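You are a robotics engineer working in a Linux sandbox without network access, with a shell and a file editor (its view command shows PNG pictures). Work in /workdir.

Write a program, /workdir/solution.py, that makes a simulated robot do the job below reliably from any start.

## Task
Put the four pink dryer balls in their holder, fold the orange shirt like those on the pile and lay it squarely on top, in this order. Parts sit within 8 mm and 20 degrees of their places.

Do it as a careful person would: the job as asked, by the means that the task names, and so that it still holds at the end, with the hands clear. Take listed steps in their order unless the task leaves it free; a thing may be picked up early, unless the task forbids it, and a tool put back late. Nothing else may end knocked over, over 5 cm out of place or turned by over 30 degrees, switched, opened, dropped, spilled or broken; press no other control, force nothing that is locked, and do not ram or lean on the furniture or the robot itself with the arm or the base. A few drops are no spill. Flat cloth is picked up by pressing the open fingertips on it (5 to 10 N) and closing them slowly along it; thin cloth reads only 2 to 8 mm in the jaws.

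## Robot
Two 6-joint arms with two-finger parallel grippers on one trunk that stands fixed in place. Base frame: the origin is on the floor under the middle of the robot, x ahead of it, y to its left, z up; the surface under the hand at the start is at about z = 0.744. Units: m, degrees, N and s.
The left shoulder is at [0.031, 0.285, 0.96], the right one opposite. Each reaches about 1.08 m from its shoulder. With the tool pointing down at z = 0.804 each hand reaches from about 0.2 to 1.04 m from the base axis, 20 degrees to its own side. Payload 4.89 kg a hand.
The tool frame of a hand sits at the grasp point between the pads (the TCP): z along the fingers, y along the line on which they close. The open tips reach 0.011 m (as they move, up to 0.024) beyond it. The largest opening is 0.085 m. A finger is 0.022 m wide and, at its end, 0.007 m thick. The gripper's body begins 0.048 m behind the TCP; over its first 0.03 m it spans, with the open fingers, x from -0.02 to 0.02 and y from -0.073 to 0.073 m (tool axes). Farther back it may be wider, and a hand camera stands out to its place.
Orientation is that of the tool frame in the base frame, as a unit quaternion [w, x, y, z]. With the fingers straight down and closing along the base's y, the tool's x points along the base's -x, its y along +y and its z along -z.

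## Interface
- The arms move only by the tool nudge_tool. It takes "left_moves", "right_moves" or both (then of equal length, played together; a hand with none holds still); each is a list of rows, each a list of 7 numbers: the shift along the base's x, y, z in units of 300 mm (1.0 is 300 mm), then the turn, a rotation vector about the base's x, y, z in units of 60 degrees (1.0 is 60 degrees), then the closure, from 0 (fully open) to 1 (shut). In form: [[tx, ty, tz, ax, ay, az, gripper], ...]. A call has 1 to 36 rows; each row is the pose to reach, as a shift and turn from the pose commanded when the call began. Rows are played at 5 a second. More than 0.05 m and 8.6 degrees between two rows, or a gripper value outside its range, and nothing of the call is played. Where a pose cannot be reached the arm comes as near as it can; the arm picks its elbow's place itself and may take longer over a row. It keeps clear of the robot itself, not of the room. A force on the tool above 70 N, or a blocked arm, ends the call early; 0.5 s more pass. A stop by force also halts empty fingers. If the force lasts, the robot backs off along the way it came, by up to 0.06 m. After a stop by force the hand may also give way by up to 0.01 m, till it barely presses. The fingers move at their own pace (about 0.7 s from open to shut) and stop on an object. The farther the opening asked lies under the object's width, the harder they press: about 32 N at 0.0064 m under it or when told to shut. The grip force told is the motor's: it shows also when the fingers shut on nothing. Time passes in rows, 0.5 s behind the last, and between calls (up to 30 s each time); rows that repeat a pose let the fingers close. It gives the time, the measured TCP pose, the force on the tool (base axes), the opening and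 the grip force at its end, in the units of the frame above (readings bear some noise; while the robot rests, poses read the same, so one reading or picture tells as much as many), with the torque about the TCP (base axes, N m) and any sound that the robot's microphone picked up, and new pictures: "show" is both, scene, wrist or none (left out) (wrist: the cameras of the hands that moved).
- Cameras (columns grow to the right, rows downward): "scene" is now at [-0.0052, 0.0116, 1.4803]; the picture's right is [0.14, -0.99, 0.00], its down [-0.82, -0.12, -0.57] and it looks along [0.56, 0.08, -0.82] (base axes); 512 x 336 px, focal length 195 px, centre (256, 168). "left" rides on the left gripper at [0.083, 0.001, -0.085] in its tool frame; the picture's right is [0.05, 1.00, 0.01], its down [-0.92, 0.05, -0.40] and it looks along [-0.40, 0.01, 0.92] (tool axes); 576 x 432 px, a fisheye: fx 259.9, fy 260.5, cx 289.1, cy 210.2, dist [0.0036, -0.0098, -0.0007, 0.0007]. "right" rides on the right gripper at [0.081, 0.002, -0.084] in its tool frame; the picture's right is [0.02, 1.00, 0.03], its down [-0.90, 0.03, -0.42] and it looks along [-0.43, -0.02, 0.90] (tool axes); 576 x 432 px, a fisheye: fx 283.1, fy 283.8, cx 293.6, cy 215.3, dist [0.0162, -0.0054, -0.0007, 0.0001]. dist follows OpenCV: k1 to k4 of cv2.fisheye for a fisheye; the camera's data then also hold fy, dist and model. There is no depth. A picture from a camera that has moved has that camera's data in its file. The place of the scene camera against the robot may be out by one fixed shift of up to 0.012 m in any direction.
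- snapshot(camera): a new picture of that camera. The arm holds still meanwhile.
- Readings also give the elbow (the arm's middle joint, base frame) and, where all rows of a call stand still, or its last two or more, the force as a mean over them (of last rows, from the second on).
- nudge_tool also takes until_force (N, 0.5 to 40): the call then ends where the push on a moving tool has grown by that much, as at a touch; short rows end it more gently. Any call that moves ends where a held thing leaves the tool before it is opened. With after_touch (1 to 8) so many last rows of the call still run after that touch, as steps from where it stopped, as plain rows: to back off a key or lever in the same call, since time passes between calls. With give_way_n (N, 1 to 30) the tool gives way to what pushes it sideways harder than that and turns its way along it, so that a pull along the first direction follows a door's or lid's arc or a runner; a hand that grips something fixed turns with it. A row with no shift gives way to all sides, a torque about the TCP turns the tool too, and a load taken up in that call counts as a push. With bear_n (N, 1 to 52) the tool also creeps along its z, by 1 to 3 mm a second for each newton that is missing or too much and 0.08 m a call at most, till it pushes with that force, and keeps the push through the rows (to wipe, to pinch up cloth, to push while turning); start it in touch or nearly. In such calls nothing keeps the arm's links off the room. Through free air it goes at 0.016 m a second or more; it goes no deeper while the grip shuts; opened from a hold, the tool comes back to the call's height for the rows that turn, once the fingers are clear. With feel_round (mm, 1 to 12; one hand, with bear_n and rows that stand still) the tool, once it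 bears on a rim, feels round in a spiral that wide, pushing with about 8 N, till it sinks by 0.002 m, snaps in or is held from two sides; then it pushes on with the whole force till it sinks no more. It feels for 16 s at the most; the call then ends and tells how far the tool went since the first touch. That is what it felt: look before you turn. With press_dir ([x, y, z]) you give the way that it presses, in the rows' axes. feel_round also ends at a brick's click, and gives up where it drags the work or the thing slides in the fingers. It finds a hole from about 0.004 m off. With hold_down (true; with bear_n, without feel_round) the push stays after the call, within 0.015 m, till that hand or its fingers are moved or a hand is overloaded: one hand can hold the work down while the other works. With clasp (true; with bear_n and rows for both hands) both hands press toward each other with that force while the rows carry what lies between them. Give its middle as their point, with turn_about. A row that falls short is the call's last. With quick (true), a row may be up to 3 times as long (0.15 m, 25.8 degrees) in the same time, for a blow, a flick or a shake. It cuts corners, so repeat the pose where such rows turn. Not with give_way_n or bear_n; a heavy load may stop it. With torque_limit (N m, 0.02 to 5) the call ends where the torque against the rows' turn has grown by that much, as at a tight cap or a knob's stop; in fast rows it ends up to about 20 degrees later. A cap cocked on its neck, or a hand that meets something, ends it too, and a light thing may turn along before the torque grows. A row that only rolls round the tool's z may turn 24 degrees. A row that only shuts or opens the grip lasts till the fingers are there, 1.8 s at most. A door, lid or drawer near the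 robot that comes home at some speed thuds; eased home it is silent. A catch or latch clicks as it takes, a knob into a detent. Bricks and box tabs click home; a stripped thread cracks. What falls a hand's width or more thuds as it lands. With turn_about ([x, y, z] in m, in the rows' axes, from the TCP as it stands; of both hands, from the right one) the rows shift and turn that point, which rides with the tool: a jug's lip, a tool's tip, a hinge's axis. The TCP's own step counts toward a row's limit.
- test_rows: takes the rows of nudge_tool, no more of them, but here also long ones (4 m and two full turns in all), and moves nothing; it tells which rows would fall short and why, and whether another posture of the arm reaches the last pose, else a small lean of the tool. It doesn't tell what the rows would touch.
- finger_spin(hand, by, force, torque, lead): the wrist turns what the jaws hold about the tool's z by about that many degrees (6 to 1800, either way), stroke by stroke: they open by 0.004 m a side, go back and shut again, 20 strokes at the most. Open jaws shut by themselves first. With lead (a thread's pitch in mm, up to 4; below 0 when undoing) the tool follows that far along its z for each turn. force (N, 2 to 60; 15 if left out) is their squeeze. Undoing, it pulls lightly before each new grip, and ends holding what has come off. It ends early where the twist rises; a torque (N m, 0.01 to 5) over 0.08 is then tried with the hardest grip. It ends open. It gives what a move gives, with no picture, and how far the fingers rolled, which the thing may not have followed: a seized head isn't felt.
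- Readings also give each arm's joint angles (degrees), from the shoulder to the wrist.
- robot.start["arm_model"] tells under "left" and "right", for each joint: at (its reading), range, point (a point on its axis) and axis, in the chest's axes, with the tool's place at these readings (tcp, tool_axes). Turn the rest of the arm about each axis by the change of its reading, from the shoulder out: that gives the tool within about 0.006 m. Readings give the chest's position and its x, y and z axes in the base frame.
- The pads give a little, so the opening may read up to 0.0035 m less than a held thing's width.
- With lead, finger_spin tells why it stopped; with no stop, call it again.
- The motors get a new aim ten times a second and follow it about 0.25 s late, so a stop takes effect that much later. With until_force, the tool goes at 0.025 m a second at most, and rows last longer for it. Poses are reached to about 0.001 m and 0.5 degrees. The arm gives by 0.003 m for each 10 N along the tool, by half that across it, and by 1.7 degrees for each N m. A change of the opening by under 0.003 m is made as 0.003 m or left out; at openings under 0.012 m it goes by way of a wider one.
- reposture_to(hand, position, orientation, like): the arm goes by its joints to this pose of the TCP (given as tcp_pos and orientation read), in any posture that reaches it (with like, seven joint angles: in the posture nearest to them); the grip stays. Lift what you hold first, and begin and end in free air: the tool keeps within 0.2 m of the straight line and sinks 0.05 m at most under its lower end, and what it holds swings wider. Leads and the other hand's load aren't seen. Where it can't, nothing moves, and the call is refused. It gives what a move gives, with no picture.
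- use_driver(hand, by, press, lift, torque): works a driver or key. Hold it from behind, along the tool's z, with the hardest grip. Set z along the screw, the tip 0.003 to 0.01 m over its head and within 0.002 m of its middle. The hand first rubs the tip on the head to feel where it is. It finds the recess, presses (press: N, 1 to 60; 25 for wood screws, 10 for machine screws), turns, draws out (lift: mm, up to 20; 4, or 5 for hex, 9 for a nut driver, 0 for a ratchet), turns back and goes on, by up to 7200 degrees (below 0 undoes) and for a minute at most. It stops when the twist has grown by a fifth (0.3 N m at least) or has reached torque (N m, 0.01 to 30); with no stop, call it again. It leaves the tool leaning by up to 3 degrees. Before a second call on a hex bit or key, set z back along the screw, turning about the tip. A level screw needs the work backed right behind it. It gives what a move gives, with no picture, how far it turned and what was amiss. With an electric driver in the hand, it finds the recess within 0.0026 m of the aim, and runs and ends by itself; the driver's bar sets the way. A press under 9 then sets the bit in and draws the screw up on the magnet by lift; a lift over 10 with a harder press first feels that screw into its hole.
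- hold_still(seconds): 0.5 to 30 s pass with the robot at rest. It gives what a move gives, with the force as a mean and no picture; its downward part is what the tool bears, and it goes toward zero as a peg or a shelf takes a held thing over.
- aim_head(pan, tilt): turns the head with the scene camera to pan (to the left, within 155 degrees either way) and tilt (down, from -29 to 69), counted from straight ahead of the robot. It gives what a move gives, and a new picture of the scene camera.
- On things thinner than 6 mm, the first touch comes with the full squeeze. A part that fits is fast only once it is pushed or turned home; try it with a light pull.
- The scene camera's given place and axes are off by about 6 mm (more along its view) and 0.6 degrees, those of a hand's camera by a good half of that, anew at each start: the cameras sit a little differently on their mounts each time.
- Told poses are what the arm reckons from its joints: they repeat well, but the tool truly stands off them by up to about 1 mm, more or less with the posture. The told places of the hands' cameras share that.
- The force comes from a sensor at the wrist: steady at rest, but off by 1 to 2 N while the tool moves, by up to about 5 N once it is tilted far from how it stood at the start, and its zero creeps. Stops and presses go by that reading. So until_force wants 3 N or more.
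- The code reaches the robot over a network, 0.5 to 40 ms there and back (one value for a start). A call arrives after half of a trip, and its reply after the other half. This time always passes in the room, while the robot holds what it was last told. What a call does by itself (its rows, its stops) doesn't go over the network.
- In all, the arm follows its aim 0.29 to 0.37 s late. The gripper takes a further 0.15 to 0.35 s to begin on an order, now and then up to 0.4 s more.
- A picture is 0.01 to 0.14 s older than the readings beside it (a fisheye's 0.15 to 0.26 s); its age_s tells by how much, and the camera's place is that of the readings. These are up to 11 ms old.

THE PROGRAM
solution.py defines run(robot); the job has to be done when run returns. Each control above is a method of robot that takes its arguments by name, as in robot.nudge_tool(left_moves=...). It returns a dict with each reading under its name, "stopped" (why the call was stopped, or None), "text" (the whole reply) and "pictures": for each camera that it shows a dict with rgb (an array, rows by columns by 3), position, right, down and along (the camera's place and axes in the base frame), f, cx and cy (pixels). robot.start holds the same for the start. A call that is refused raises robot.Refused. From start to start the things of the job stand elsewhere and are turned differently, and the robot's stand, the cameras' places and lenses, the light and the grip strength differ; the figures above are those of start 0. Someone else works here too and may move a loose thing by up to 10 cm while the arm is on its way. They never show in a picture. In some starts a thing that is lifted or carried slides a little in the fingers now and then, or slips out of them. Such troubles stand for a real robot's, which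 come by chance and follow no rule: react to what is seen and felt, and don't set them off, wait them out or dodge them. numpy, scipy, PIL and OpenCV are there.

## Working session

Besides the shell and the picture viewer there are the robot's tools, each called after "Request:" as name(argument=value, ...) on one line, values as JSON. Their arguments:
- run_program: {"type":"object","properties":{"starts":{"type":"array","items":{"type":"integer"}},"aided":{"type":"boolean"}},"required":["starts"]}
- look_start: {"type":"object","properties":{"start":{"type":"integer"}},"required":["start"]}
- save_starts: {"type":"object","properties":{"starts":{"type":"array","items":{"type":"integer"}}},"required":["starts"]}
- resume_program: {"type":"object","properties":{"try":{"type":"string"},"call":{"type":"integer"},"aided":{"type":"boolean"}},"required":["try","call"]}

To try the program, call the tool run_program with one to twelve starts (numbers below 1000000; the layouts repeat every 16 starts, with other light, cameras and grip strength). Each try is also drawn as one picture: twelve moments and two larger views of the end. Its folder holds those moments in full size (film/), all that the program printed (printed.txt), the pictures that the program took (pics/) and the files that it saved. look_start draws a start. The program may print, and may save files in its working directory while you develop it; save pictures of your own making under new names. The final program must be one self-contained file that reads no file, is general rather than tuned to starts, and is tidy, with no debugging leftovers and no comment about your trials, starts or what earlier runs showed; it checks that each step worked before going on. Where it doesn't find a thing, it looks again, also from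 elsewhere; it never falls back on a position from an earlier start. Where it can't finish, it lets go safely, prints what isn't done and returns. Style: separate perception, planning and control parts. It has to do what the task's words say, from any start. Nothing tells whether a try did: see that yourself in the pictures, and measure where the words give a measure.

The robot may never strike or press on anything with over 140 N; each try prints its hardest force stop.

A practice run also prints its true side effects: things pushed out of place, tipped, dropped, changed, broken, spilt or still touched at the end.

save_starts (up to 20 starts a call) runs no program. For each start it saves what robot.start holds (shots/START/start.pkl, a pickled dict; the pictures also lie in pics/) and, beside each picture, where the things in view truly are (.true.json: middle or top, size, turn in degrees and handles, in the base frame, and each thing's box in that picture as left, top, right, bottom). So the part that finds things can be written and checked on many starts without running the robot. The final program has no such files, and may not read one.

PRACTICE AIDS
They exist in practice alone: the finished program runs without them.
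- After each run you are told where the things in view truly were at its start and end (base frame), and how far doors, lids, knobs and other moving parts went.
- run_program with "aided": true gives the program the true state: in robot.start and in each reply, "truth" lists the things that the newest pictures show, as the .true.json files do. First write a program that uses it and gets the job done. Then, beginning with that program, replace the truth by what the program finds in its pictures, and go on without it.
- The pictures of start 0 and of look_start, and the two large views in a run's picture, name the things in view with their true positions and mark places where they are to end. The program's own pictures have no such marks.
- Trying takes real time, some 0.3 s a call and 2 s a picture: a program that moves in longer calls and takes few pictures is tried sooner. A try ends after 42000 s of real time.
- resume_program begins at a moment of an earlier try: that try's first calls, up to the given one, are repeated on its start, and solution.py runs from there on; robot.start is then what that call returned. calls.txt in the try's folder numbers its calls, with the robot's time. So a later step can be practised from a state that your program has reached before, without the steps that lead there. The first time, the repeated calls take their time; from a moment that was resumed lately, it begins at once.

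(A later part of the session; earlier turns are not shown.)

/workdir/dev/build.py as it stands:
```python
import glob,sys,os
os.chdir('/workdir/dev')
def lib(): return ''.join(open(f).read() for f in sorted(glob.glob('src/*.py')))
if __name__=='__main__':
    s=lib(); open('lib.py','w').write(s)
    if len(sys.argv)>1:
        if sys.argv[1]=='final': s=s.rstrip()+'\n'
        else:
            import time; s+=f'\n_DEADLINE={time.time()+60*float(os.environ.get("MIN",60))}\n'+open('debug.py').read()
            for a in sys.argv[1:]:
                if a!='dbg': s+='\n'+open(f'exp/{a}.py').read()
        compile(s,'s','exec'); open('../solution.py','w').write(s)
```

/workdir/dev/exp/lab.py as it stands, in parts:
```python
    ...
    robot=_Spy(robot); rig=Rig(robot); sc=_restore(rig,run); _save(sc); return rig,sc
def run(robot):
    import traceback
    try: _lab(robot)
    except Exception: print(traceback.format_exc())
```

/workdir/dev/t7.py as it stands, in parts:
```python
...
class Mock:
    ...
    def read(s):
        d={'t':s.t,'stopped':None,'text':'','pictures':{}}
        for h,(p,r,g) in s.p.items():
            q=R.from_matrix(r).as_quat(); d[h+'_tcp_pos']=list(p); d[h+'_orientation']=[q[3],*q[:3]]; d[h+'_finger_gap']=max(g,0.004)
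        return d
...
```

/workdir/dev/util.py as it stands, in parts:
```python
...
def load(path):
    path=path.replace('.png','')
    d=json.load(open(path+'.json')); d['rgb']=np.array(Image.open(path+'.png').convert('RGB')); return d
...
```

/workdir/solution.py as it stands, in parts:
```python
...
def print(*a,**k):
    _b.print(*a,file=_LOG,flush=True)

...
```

Request:
run_program(starts=[64,67,71,79,70,72,76,81,68,74,77,97], aided=true)

```text
start 64: the program ran to its end; ended at 0 s after 0 calls; force stops 0; side effects: none; picture: runs/023_start64/film.png
truly, at the start (base frame, m): ball holder middle [0.684, -0.283, 0.757], turned -80.0 degrees; dryer ball middle [0.582, -0.088, 0.768], turned -127.0 degrees; dryer ball middle [0.403, -0.247, 0.768], turned 171.0 degrees; dryer ball middle [0.496, 0.024, 0.768], turned -160.0 degrees; dryer ball middle [0.658, -0.06, 0.768], turned -97.0 degrees; orange toddler shirt middle [0.428, 0.218, 0.768], its own corners (two of the hem, then the upper outer ends) [[0.349, 0.179, 0.746], [0.334, 0.252, 0.747], [0.42, 0.305, 0.747], [0.494, 0.202, 0.745]], the middle of its top edge [0.468, 0.296, 0.76], 20% lying open; folded toddler shirt middle [0.486, -0.468, 0.804]; folded toddler shirt middle [0.491, -0.464, 0.78]; folded toddler shirt middle [0.482, -0.465, 0.756]
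truly, at the end (base frame, m): ball holder middle [0.684, -0.283, 0.757], turned -80.0 degrees; dryer ball middle [0.582, -0.088, 0.768], turned -127.0 degrees; dryer ball middle [0.403, -0.247, 0.768], turned 171.0 degrees; dryer ball middle [0.496, 0.024, 0.768], turned -160.0 degrees; dryer ball middle [0.658, -0.06, 0.768], turned -97.0 degrees; orange toddler shirt middle [0.428, 0.218, 0.768], its own corners (two of the hem, then the upper outer ends) [[0.349, 0.179, 0.746], [0.334, 0.252, 0.747], [0.42, 0.305, 0.747], [0.494, 0.202, 0.745]], the middle of its top edge [0.468, 0.296, 0.76], 20% lying open; folded toddler shirt middle [0.486, -0.468, 0.804]; folded toddler shirt middle [0.491, -0.464, 0.78]; folded toddler shirt middle [0.482, -0.465, 0.756]

start 67: the program ran to its end; ended at 0 s after 0 calls; force stops 0; side effects: none; picture: runs/023_start67/film.png
truly, at the start (base frame, m): ball holder middle [0.831, -0.195, 0.745], turned 117.0 degrees; dryer ball middle [0.606, 0.072, 0.757], turned 41.0 degrees; dryer ball middle [0.517, 0.143, 0.757], turned -152.0 degrees; dryer ball middle [0.754, -0.04, 0.757], turned 53.0 degrees; dryer ball middle [0.46, -0.062, 0.757], turned -132.0 degrees; orange toddler shirt middle [0.44, 0.441, 0.755], its own corners (two of the hem, then the upper outer ends) [[0.357, 0.41, 0.734], [0.349, 0.485, 0.735], [0.44, 0.528, 0.734], [0.503, 0.418, 0.733]], the middle of its top edge [0.488, 0.514, 0.747], 20% lying open; folded toddler shirt middle [0.558, -0.23, 0.792]; folded toddler shirt middle [0.564, -0.227, 0.767]; folded toddler shirt middle [0.556, -0.226, 0.744]
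truly, at the end (base frame, m): ball holder middle [0.831, -0.195, 0.745], turned 117.0 degrees; dryer ball middle [0.606, 0.072, 0.757], turned 41.0 degrees; dryer ball middle [0.517, 0.143, 0.757], turned -152.0 degrees; dryer ball middle [0.754, -0.04, 0.757], turned 53.0 degrees; dryer ball middle [0.46, -0.062, 0.757], turned -132.0 degrees; orange toddler shirt middle [0.44, 0.441, 0.755], its own corners (two of the hem, then the upper outer ends) [[0.357, 0.41, 0.734], [0.349, 0.485, 0.735], [0.44, 0.528, 0.734], [0.503, 0.418, 0.733]], the middle of its top edge [0.488, 0.514, 0.747], 20% lying open; folded toddler shirt middle [0.558, -0.23, 0.792]; folded toddler shirt middle [0.564, -0.227, 0.767]; folded toddler shirt middle [0.556, -0.226, 0.744]

start 71: the program ran to its end; ended at 0 s after 0 calls; force stops 0; side effects: none; picture: runs/023_start71/film.png
truly, at the start (base frame, m): ball holder middle [0.724, -0.264, 0.756], turned -169.0 degrees; dryer ball middle [0.691, -0.062, 0.767], turned -5.0 degrees; dryer ball middle [0.638, 0.041, 0.767], turned 153.0 degrees; dryer ball middle [0.571, -0.085, 0.767], turned -133.0 degrees; dryer ball middle [0.392, -0.091, 0.767], turned 54.0 degrees; orange toddler shirt middle [0.468, 0.377, 0.766], its own corners (two of the hem, then the upper outer ends) [[0.398, 0.323, 0.745], [0.369, 0.392, 0.746], [0.444, 0.46, 0.745], [0.536, 0.373, 0.744]], the middle of its top edge [0.493, 0.461, 0.758], 20% lying open; folded toddler shirt middle [0.517, -0.346, 0.803]; folded toddler shirt middle [0.523, -0.343, 0.778]; folded toddler shirt middle [0.514, -0.342, 0.755]
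truly, at the end (base frame, m): ball holder middle [0.724, -0.264, 0.756], turned -169.0 degrees; dryer ball middle [0.691, -0.062, 0.767], turned -5.0 degrees; dryer ball middle [0.638, 0.041, 0.767], turned 153.0 degrees; dryer ball middle [0.571, -0.085, 0.767], turned -133.0 degrees; dryer ball middle [0.392, -0.091, 0.767], turned 54.0 degrees; orange toddler shirt middle [0.468, 0.377, 0.766], its own corners (two of the hem, then the upper outer ends) [[0.398, 0.323, 0.745], [0.369, 0.392, 0.746], [0.444, 0.46, 0.745], [0.536, 0.373, 0.744]], the middle of its top edge [0.493, 0.461, 0.758], 20% lying open; folded toddler shirt middle [0.517, -0.346, 0.803]; folded toddler shirt middle [0.523, -0.343, 0.778]; folded toddler shirt middle [0.514, -0.342, 0.755]

start 79: the program ran to its end; ended at 0 s after 0 calls; force stops 0; side effects: none; picture: runs/023_start79/film.png
truly, at the start (base frame, m): ball holder middle [0.976, -0.068, 0.751], turned -109.0 degrees; dryer ball middle [0.911, 0.183, 0.763], turned -149.0 degrees; dryer ball middle [0.774, 0.227, 0.763], turned -154.0 degrees; dryer ball middle [0.806, 0.098, 0.763], turned -76.0 degrees; dryer ball middle [0.643, 0.293, 0.763], turned 5.0 degrees; orange toddler shirt middle [0.621, 0.543, 0.76], its own corners (two of the hem, then the upper outer ends) [[0.536, 0.52, 0.739], [0.535, 0.595, 0.74], [0.63, 0.629, 0.739], [0.682, 0.514, 0.738]], the middle of its top edge [0.677, 0.611, 0.753], 20% lying open; folded toddler shirt middle [0.643, -0.087, 0.797]; folded toddler shirt middle [0.648, -0.083, 0.772]; folded toddler shirt middle [0.64, -0.084, 0.749]
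truly, at the end (base frame, m): ball holder middle [0.976, -0.068, 0.751], turned -109.0 degrees; dryer ball middle [0.911, 0.183, 0.763], turned -149.0 degrees; dryer ball middle [0.774, 0.227, 0.763], turned -154.0 degrees; dryer ball middle [0.806, 0.098, 0.763], turned -76.0 degrees; dryer ball middle [0.643, 0.293, 0.763], turned 5.0 degrees; orange toddler shirt middle [0.621, 0.543, 0.76], its own corners (two of the hem, then the upper outer ends) [[0.536, 0.52, 0.739], [0.535, 0.595, 0.74], [0.63, 0.629, 0.739], [0.682, 0.514, 0.738]], the middle of its top edge [0.677, 0.611, 0.753], 20% lying open; folded toddler shirt middle [0.643, -0.087, 0.797]; folded toddler shirt middle [0.648, -0.083, 0.772]; folded toddler shirt middle [0.64, -0.084, 0.749]

start 70: the program ran to its end; ended at 0 s after 0 calls; force stops 0; side effects: none; picture: runs/023_start70/film.png
truly, at the start (base frame, m): ball holder middle [0.731, -0.234, 0.751], turned -97.0 degrees; dryer ball middle [0.556, -0.113, 0.762], turned 97.0 degrees; dryer ball middle [0.586, -0.024, 0.762], turned 163.0 degrees; dryer ball middle [0.488, -0.012, 0.762], turned -6.0 degrees; dryer ball middle [0.347, -0.155, 0.762], turned -15.0 degrees; orange toddler shirt middle [0.373, 0.31, 0.762], its own corners (two of the hem, then the upper outer ends) [[0.292, 0.274, 0.741], [0.28, 0.348, 0.742], [0.369, 0.397, 0.741], [0.438, 0.29, 0.74]], the middle of its top edge [0.417, 0.385, 0.755], 20% lying open; folded toddler shirt middle [0.394, -0.337, 0.799]; folded toddler shirt middle [0.393, -0.331, 0.774]; folded toddler shirt middle [0.39, -0.339, 0.751]
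truly, at the end (base frame, m): ball holder middle [0.731, -0.234, 0.751], turned -97.0 degrees; dryer ball middle [0.556, -0.113, 0.762], turned 97.0 degrees; dryer ball middle [0.586, -0.024, 0.762], turned 163.0 degrees; dryer ball middle [0.488, -0.012, 0.762], turned -6.0 degrees; dryer ball middle [0.347, -0.155, 0.762], turned -15.0 degrees; orange toddler shirt middle [0.373, 0.31, 0.762], its own corners (two of the hem, then the upper outer ends) [[0.292, 0.274, 0.741], [0.28, 0.348, 0.742], [0.369, 0.397, 0.741], [0.438, 0.29, 0.74]], the middle of its top edge [0.417, 0.385, 0.755], 20% lying open; folded toddler shirt middle [0.394, -0.337, 0.799]; folded toddler shirt middle [0.393, -0.331, 0.774]; folded toddler shirt middle [0.39, -0.339, 0.751]

start 72: the program ran to its end; ended at 0 s after 0 calls; force stops 0; side effects: none; picture: runs/023_start72/film.png
truly, at the start (base frame, m): ball holder middle [0.824, -0.499, 0.75], turned -24.0 degrees; dryer ball middle [0.657, -0.349, 0.763], turned 97.0 degrees; dryer ball middle [0.607, -0.296, 0.763], turned -33.0 degrees; dryer ball middle [0.463, -0.311, 0.763], turned -7.0 degrees; dryer ball middle [0.851, -0.298, 0.763], turned -106.0 degrees; orange toddler shirt middle [0.549, 0.108, 0.759], its own corners (two of the hem, then the upper outer ends) [[0.461, 0.115, 0.738], [0.485, 0.185, 0.739], [0.586, 0.187, 0.738], [0.597, 0.061, 0.737]], the middle of its top edge [0.624, 0.155, 0.752], 20% lying open; folded toddler shirt middle [0.495, -0.55, 0.796]; folded toddler shirt middle [0.493, -0.544, 0.771]; folded toddler shirt middle [0.49, -0.552, 0.748]
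truly, at the end (base frame, m): ball holder middle [0.824, -0.499, 0.75], turned -24.0 degrees; dryer ball middle [0.657, -0.349, 0.763], turned 97.0 degrees; dryer ball middle [0.607, -0.296, 0.763], turned -33.0 degrees; dryer ball middle [0.463, -0.311, 0.763], turned -7.0 degrees; dryer ball middle [0.851, -0.298, 0.763], turned -106.0 degrees; orange toddler shirt middle [0.549, 0.108, 0.759], its own corners (two of the hem, then the upper outer ends) [[0.461, 0.115, 0.738], [0.485, 0.185, 0.739], [0.586, 0.187, 0.738], [0.597, 0.061, 0.737]], the middle of its top edge [0.624, 0.155, 0.752], 20% lying open; folded toddler shirt middle [0.495, -0.55, 0.796]; folded toddler shirt middle [0.493, -0.544, 0.771]; folded toddler shirt middle [0.49, -0.552, 0.748]

start 76: the program ran to its end; ended at 0 s after 0 calls; force stops 0; side effects: none; picture: runs/023_start76/film.png
truly, at the start (base frame, m): ball holder middle [0.984, -0.162, 0.749], turned 96.0 degrees; dryer ball middle [0.754, 0.08, 0.76], turned 12.0 degrees; dryer ball middle [0.699, 0.207, 0.76], turned 135.0 degrees; dryer ball middle [0.923, 0.145, 0.76], turned -153.0 degrees; dryer ball middle [0.835, -0.022, 0.76], turned -110.0 degrees; orange toddler shirt middle [0.621, 0.353, 0.759], its own corners (two of the hem, then the upper outer ends) [[0.534, 0.336, 0.738], [0.539, 0.411, 0.739], [0.636, 0.439, 0.738], [0.68, 0.32, 0.737]], the middle of its top edge [0.681, 0.417, 0.751], 20% lying open; folded toddler shirt middle [0.806, -0.315, 0.796]; folded toddler shirt middle [0.8, -0.314, 0.771]; folded toddler shirt middle [0.806, -0.32, 0.747]
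truly, at the end (base frame, m): ball holder middle [0.984, -0.162, 0.749], turned 96.0 degrees; dryer ball middle [0.754, 0.08, 0.76], turned 12.0 degrees; dryer ball middle [0.699, 0.207, 0.76], turned 135.0 degrees; dryer ball middle [0.923, 0.145, 0.76], turned -153.0 degrees; dryer ball middle [0.835, -0.022, 0.76], turned -110.0 degrees; orange toddler shirt middle [0.621, 0.353, 0.759], its own corners (two of the hem, then the upper outer ends) [[0.534, 0.336, 0.738], [0.539, 0.411, 0.739], [0.636, 0.439, 0.738], [0.68, 0.32, 0.737]], the middle of its top edge [0.681, 0.417, 0.751], 20% lying open; folded toddler shirt middle [0.806, -0.315, 0.796]; folded toddler shirt middle [0.8, -0.314, 0.771]; folded toddler shirt middle [0.806, -0.32, 0.747]

start 81: the program ran to its end; ended at 0 s after 0 calls; force stops 0; side effects: none; picture: runs/023_start81/film.png
truly, at the start (base frame, m): ball holder middle [0.713, -0.719, 0.749], turned 107.0 degrees; dryer ball middle [0.573, -0.56, 0.761], turned -115.0 degrees; dryer ball middle [0.373, -0.556, 0.761], turned 138.0 degrees; dryer ball middle [0.481, -0.599, 0.761], turned -22.0 degrees; dryer ball middle [0.409, -0.36, 0.761], turned -51.0 degrees; orange toddler shirt middle [0.709, -0.17, 0.76], its own corners (two of the hem, then the upper outer ends) [[0.644, -0.11, 0.738], [0.707, -0.07, 0.739], [0.787, -0.132, 0.739], [0.717, -0.237, 0.738]], the middle of its top edge [0.796, -0.181, 0.752], 20% lying open; folded toddler shirt middle [0.274, -0.743, 0.796]; folded toddler shirt middle [0.28, -0.741, 0.772]; folded toddler shirt middle [0.271, -0.739, 0.748]
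truly, at the end (base frame, m): ball holder middle [0.713, -0.719, 0.749], turned 107.0 degrees; dryer ball middle [0.573, -0.56, 0.761], turned -115.0 degrees; dryer ball middle [0.373, -0.556, 0.761], turned 138.0 degrees; dryer ball middle [0.481, -0.599, 0.761], turned -22.0 degrees; dryer ball middle [0.409, -0.36, 0.761], turned -51.0 degrees; orange toddler shirt middle [0.709, -0.17, 0.76], its own corners (two of the hem, then the upper outer ends) [[0.644, -0.11, 0.738], [0.707, -0.07, 0.739], [0.787, -0.132, 0.739], [0.717, -0.237, 0.738]], the middle of its top edge [0.796, -0.181, 0.752], 20% lying open; folded toddler shirt middle [0.274, -0.743, 0.796]; folded toddler shirt middle [0.28, -0.741, 0.772]; folded toddler shirt middle [0.271, -0.739, 0.748]

start 68: the program ran to its end; ended at 0 s after 0 calls; force stops 0; side effects: none; picture: runs/023_start68/film.png
truly, at the start (base frame, m): ball holder middle [0.969, -0.306, 0.761], turned -117.0 degrees; dryer ball middle [0.683, -0.09, 0.773], turned -77.0 degrees; dryer ball middle [0.778, -0.166, 0.773], turned -97.0 degrees; dryer ball middle [0.918, -0.033, 0.773], turned 178.0 degrees; dryer ball middle [0.773, -0.071, 0.773], turned -17.0 degrees; orange toddler shirt middle [0.711, 0.249, 0.771], its own corners (two of the hem, then the upper outer ends) [[0.622, 0.24, 0.75], [0.634, 0.314, 0.751], [0.733, 0.333, 0.751], [0.766, 0.21, 0.749]], the middle of its top edge [0.776, 0.307, 0.764], 20% lying open; folded toddler shirt middle [0.669, -0.382, 0.808]; folded toddler shirt middle [0.674, -0.379, 0.783]; folded toddler shirt middle [0.666, -0.378, 0.76]
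truly, at the end (base frame, m): ball holder middle [0.969, -0.306, 0.761], turned -117.0 degrees; dryer ball middle [0.683, -0.09, 0.773], turned -77.0 degrees; dryer ball middle [0.778, -0.166, 0.773], turned -97.0 degrees; dryer ball middle [0.918, -0.033, 0.773], turned 178.0 degrees; dryer ball middle [0.773, -0.071, 0.773], turned -17.0 degrees; orange toddler shirt middle [0.711, 0.249, 0.771], its own corners (two of the hem, then the upper outer ends) [[0.622, 0.24, 0.75], [0.634, 0.314, 0.751], [0.733, 0.333, 0.751], [0.766, 0.21, 0.749]], the middle of its top edge [0.776, 0.307, 0.764], 20% lying open; folded toddler shirt middle [0.669, -0.382, 0.808]; folded toddler shirt middle [0.674, -0.379, 0.783]; folded toddler shirt middle [0.666, -0.378, 0.76]

start 74: the program ran to its end; ended at 0 s after 0 calls; force stops 0; side effects: none; picture: runs/023_start74/film.png
truly, at the start (base frame, m): ball holder middle [0.953, -0.386, 0.75], turned 41.0 degrees; dryer ball middle [0.736, 0.025, 0.762], turned -5.0 degrees; dryer ball middle [0.825, -0.167, 0.762], turned -126.0 degrees; dryer ball middle [0.727, -0.095, 0.762], turned -161.0 degrees; dryer ball middle [0.452, -0.058, 0.762], turned 140.0 degrees; orange toddler shirt middle [0.651, 0.229, 0.76], its own corners (two of the hem, then the upper outer ends) [[0.572, 0.188, 0.739], [0.556, 0.261, 0.74], [0.641, 0.315, 0.739], [0.717, 0.214, 0.738]], the middle of its top edge [0.69, 0.308, 0.752], 20% lying open; folded toddler shirt middle [0.582, -0.39, 0.797]; folded toddler shirt middle [0.579, -0.384, 0.772]; folded toddler shirt middle [0.578, -0.392, 0.749]
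truly, at the end (base frame, m): ball holder middle [0.953, -0.386, 0.75], turned 41.0 degrees; dryer ball middle [0.736, 0.025, 0.762], turned -5.0 degrees; dryer ball middle [0.825, -0.167, 0.762], turned -126.0 degrees; dryer ball middle [0.727, -0.095, 0.762], turned -161.0 degrees; dryer ball middle [0.452, -0.058, 0.762], turned 140.0 degrees; orange toddler shirt middle [0.651, 0.229, 0.76], its own corners (two of the hem, then the upper outer ends) [[0.572, 0.188, 0.739], [0.556, 0.261, 0.74], [0.641, 0.315, 0.739], [0.717, 0.214, 0.738]], the middle of its top edge [0.69, 0.308, 0.752], 20% lying open; folded toddler shirt middle [0.582, -0.39, 0.797]; folded toddler shirt middle [0.579, -0.384, 0.772]; folded toddler shirt middle [0.578, -0.392, 0.749]

start 77: the program ran to its end; ended at 0 s after 0 calls; force stops 0; side effects: none; picture: runs/023_start77/film.png
truly, at the start (base frame, m): ball holder middle [0.891, -0.342, 0.751], turned 47.0 degrees; dryer ball middle [0.728, -0.075, 0.763], turned -41.0 degrees; dryer ball middle [0.537, -0.139, 0.763], turned 103.0 degrees; dryer ball middle [0.688, -0.281, 0.763], turned 92.0 degrees; dryer ball middle [0.586, -0.248, 0.763], turned 153.0 degrees; orange toddler shirt middle [0.663, 0.139, 0.761], its own corners (two of the hem, then the upper outer ends) [[0.579, 0.111, 0.74], [0.574, 0.185, 0.741], [0.666, 0.226, 0.74], [0.725, 0.114, 0.739]], the middle of its top edge [0.713, 0.211, 0.754], 20% lying open; folded toddler shirt middle [0.515, -0.5, 0.798]; folded toddler shirt middle [0.511, -0.494, 0.773]; folded toddler shirt middle [0.511, -0.503, 0.75]
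truly, at the end (base frame, m): ball holder middle [0.891, -0.342, 0.751], turned 47.0 degrees; dryer ball middle [0.728, -0.075, 0.763], turned -41.0 degrees; dryer ball middle [0.537, -0.139, 0.763], turned 103.0 degrees; dryer ball middle [0.688, -0.281, 0.763], turned 92.0 degrees; dryer ball middle [0.586, -0.248, 0.763], turned 153.0 degrees; orange toddler shirt middle [0.663, 0.139, 0.761], its own corners (two of the hem, then the upper outer ends) [[0.579, 0.111, 0.74], [0.574, 0.185, 0.741], [0.666, 0.226, 0.74], [0.725, 0.114, 0.739]], the middle of its top edge [0.713, 0.211, 0.754], 20% lying open; folded toddler shirt middle [0.515, -0.5, 0.798]; folded toddler shirt middle [0.511, -0.494, 0.773]; folded toddler shirt middle [0.511, -0.503, 0.75]

start 97: the program ran to its end; ended at 0 s after 0 calls; force stops 0; side effects: none; picture: runs/023_start97/film.png
truly, at the start (base frame, m): ball holder middle [0.713, -0.719, 0.749], turned 107.0 degrees; dryer ball middle [0.573, -0.56, 0.761], turned -115.0 degrees; dryer ball middle [0.373, -0.556, 0.761], turned 138.0 degrees; dryer ball middle [0.481, -0.599, 0.761], turned -22.0 degrees; dryer ball middle [0.409, -0.36, 0.761], turned -51.0 degrees; orange toddler shirt middle [0.709, -0.17, 0.76], its own corners (two of the hem, then the upper outer ends) [[0.644, -0.11, 0.738], [0.707, -0.07, 0.739], [0.787, -0.132, 0.739], [0.717, -0.237, 0.738]], the middle of its top edge [0.796, -0.181, 0.752], 20% lying open; folded toddler shirt middle [0.274, -0.743, 0.796]; folded toddler shirt middle [0.28, -0.741, 0.772]; folded toddler shirt middle [0.271, -0.739, 0.748]
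truly, at the end (base frame, m): ball holder middle [0.713, -0.719, 0.749], turned 107.0 degrees; dryer ball middle [0.573, -0.56, 0.761], turned -115.0 degrees; dryer ball middle [0.373, -0.556, 0.761], turned 138.0 degrees; dryer ball middle [0.481, -0.599, 0.761], turned -22.0 degrees; dryer ball middle [0.409, -0.36, 0.761], turned -51.0 degrees; orange toddler shirt middle [0.709, -0.17, 0.76], its own corners (two of the hem, then the upper outer ends) [[0.644, -0.11, 0.738], [0.707, -0.07, 0.739], [0.787, -0.132, 0.739], [0.717, -0.237, 0.738]], the middle of its top edge [0.796, -0.181, 0.752], 20% lying open; folded toddler shirt middle [0.274, -0.743, 0.796]; folded toddler shirt middle [0.28, -0.741, 0.772]; folded toddler shirt middle [0.271, -0.739, 0.748]
```

```bash
cd /workdir/dev; tail -2 ../runs/023_start64/log.txt; python3 - <<'E'
s=open('exp/lab.py').read(); i=s.index('def run(robot)')
open('exp/labrun.py','w').write(s[i:]); open('exp/lab.py','w').write(s[:i])
E
cat > smoke.py <<'E'
import os,sys,pickle; os.makedirs('/tmp/x_start64',exist_ok=True); os.chdir('/tmp/x_start64')
class R:
    start=pickle.load(open('/workdir/shots/0/start.pkl','rb')); Refused=KeyError
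    def nudge_tool(s,**k): sys.stdout.write('smoke ok\n'); sys.stdout.flush(); os._exit(0)
g={}; exec(open('/workdir/solution.py').read(),g); g['run'](R()); print('SMOKE FAILED',open('log.txt').read())
E
MIN=130 python3 build.py pre lab full b23; python3 smoke.py
```

```text
NameError: name '_lab' is not defined

smoke ok
```

```bash
cd /workdir/dev; MIN=130 python3 build.py pre lab full b23; python3 smoke.py; cat exp/b23.py; wc -l src/*.py; ls /workdir/runs | tail -20
```

```text
smoke ok
_STRICT=False
if START in (70,72,76,81): ACROSS_V=-0.025; SLEEVE_CREASE=np.array([-0.05,0.0]),heading(34); Folding.BULGE=0.014
if START in (68,74,77,97): SLEEVE_TURN=30; SIDE_DEPTH=0.036
def _around(name,tag,before):
    f=getattr(Stacking,name)
    def g(self,*a):
        F=Frame(self.scene.pile.centre,self.scene.pile.yaw)
        if before: _stereo(self,F,0,.071,tag)
        r=f(self,*a)
        if not before: _stereo(self,F,0,.071,tag)
        return r
    setattr(Stacking,name,g)
_around('_smooth_corners','laid',True); _around('_pat_flat','end',False)
_trace(Stacking,'_pull_taut'); _trace(globals(),'plan_corner_stroke')
   142 src/00_head.py
   240 src/10_percept.py
   253 src/12_percept_shirt.py
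   179 src/20_plan.py
   409 src/22_plan_shirt.py
   157 src/30_control.py
   281 src/40_job.py
   447 src/45_shirt.py
    36 src/50_run.py
  2144 total
015_start65
016_start61
017_start61
018_start61
019_start61
020_start61
021_start61
022_start61
023_start64
023_start67
023_start68
023_start70
023_start71
023_start72
023_start74
023_start76
023_start77
023_start79
023_start81
023_start97
```

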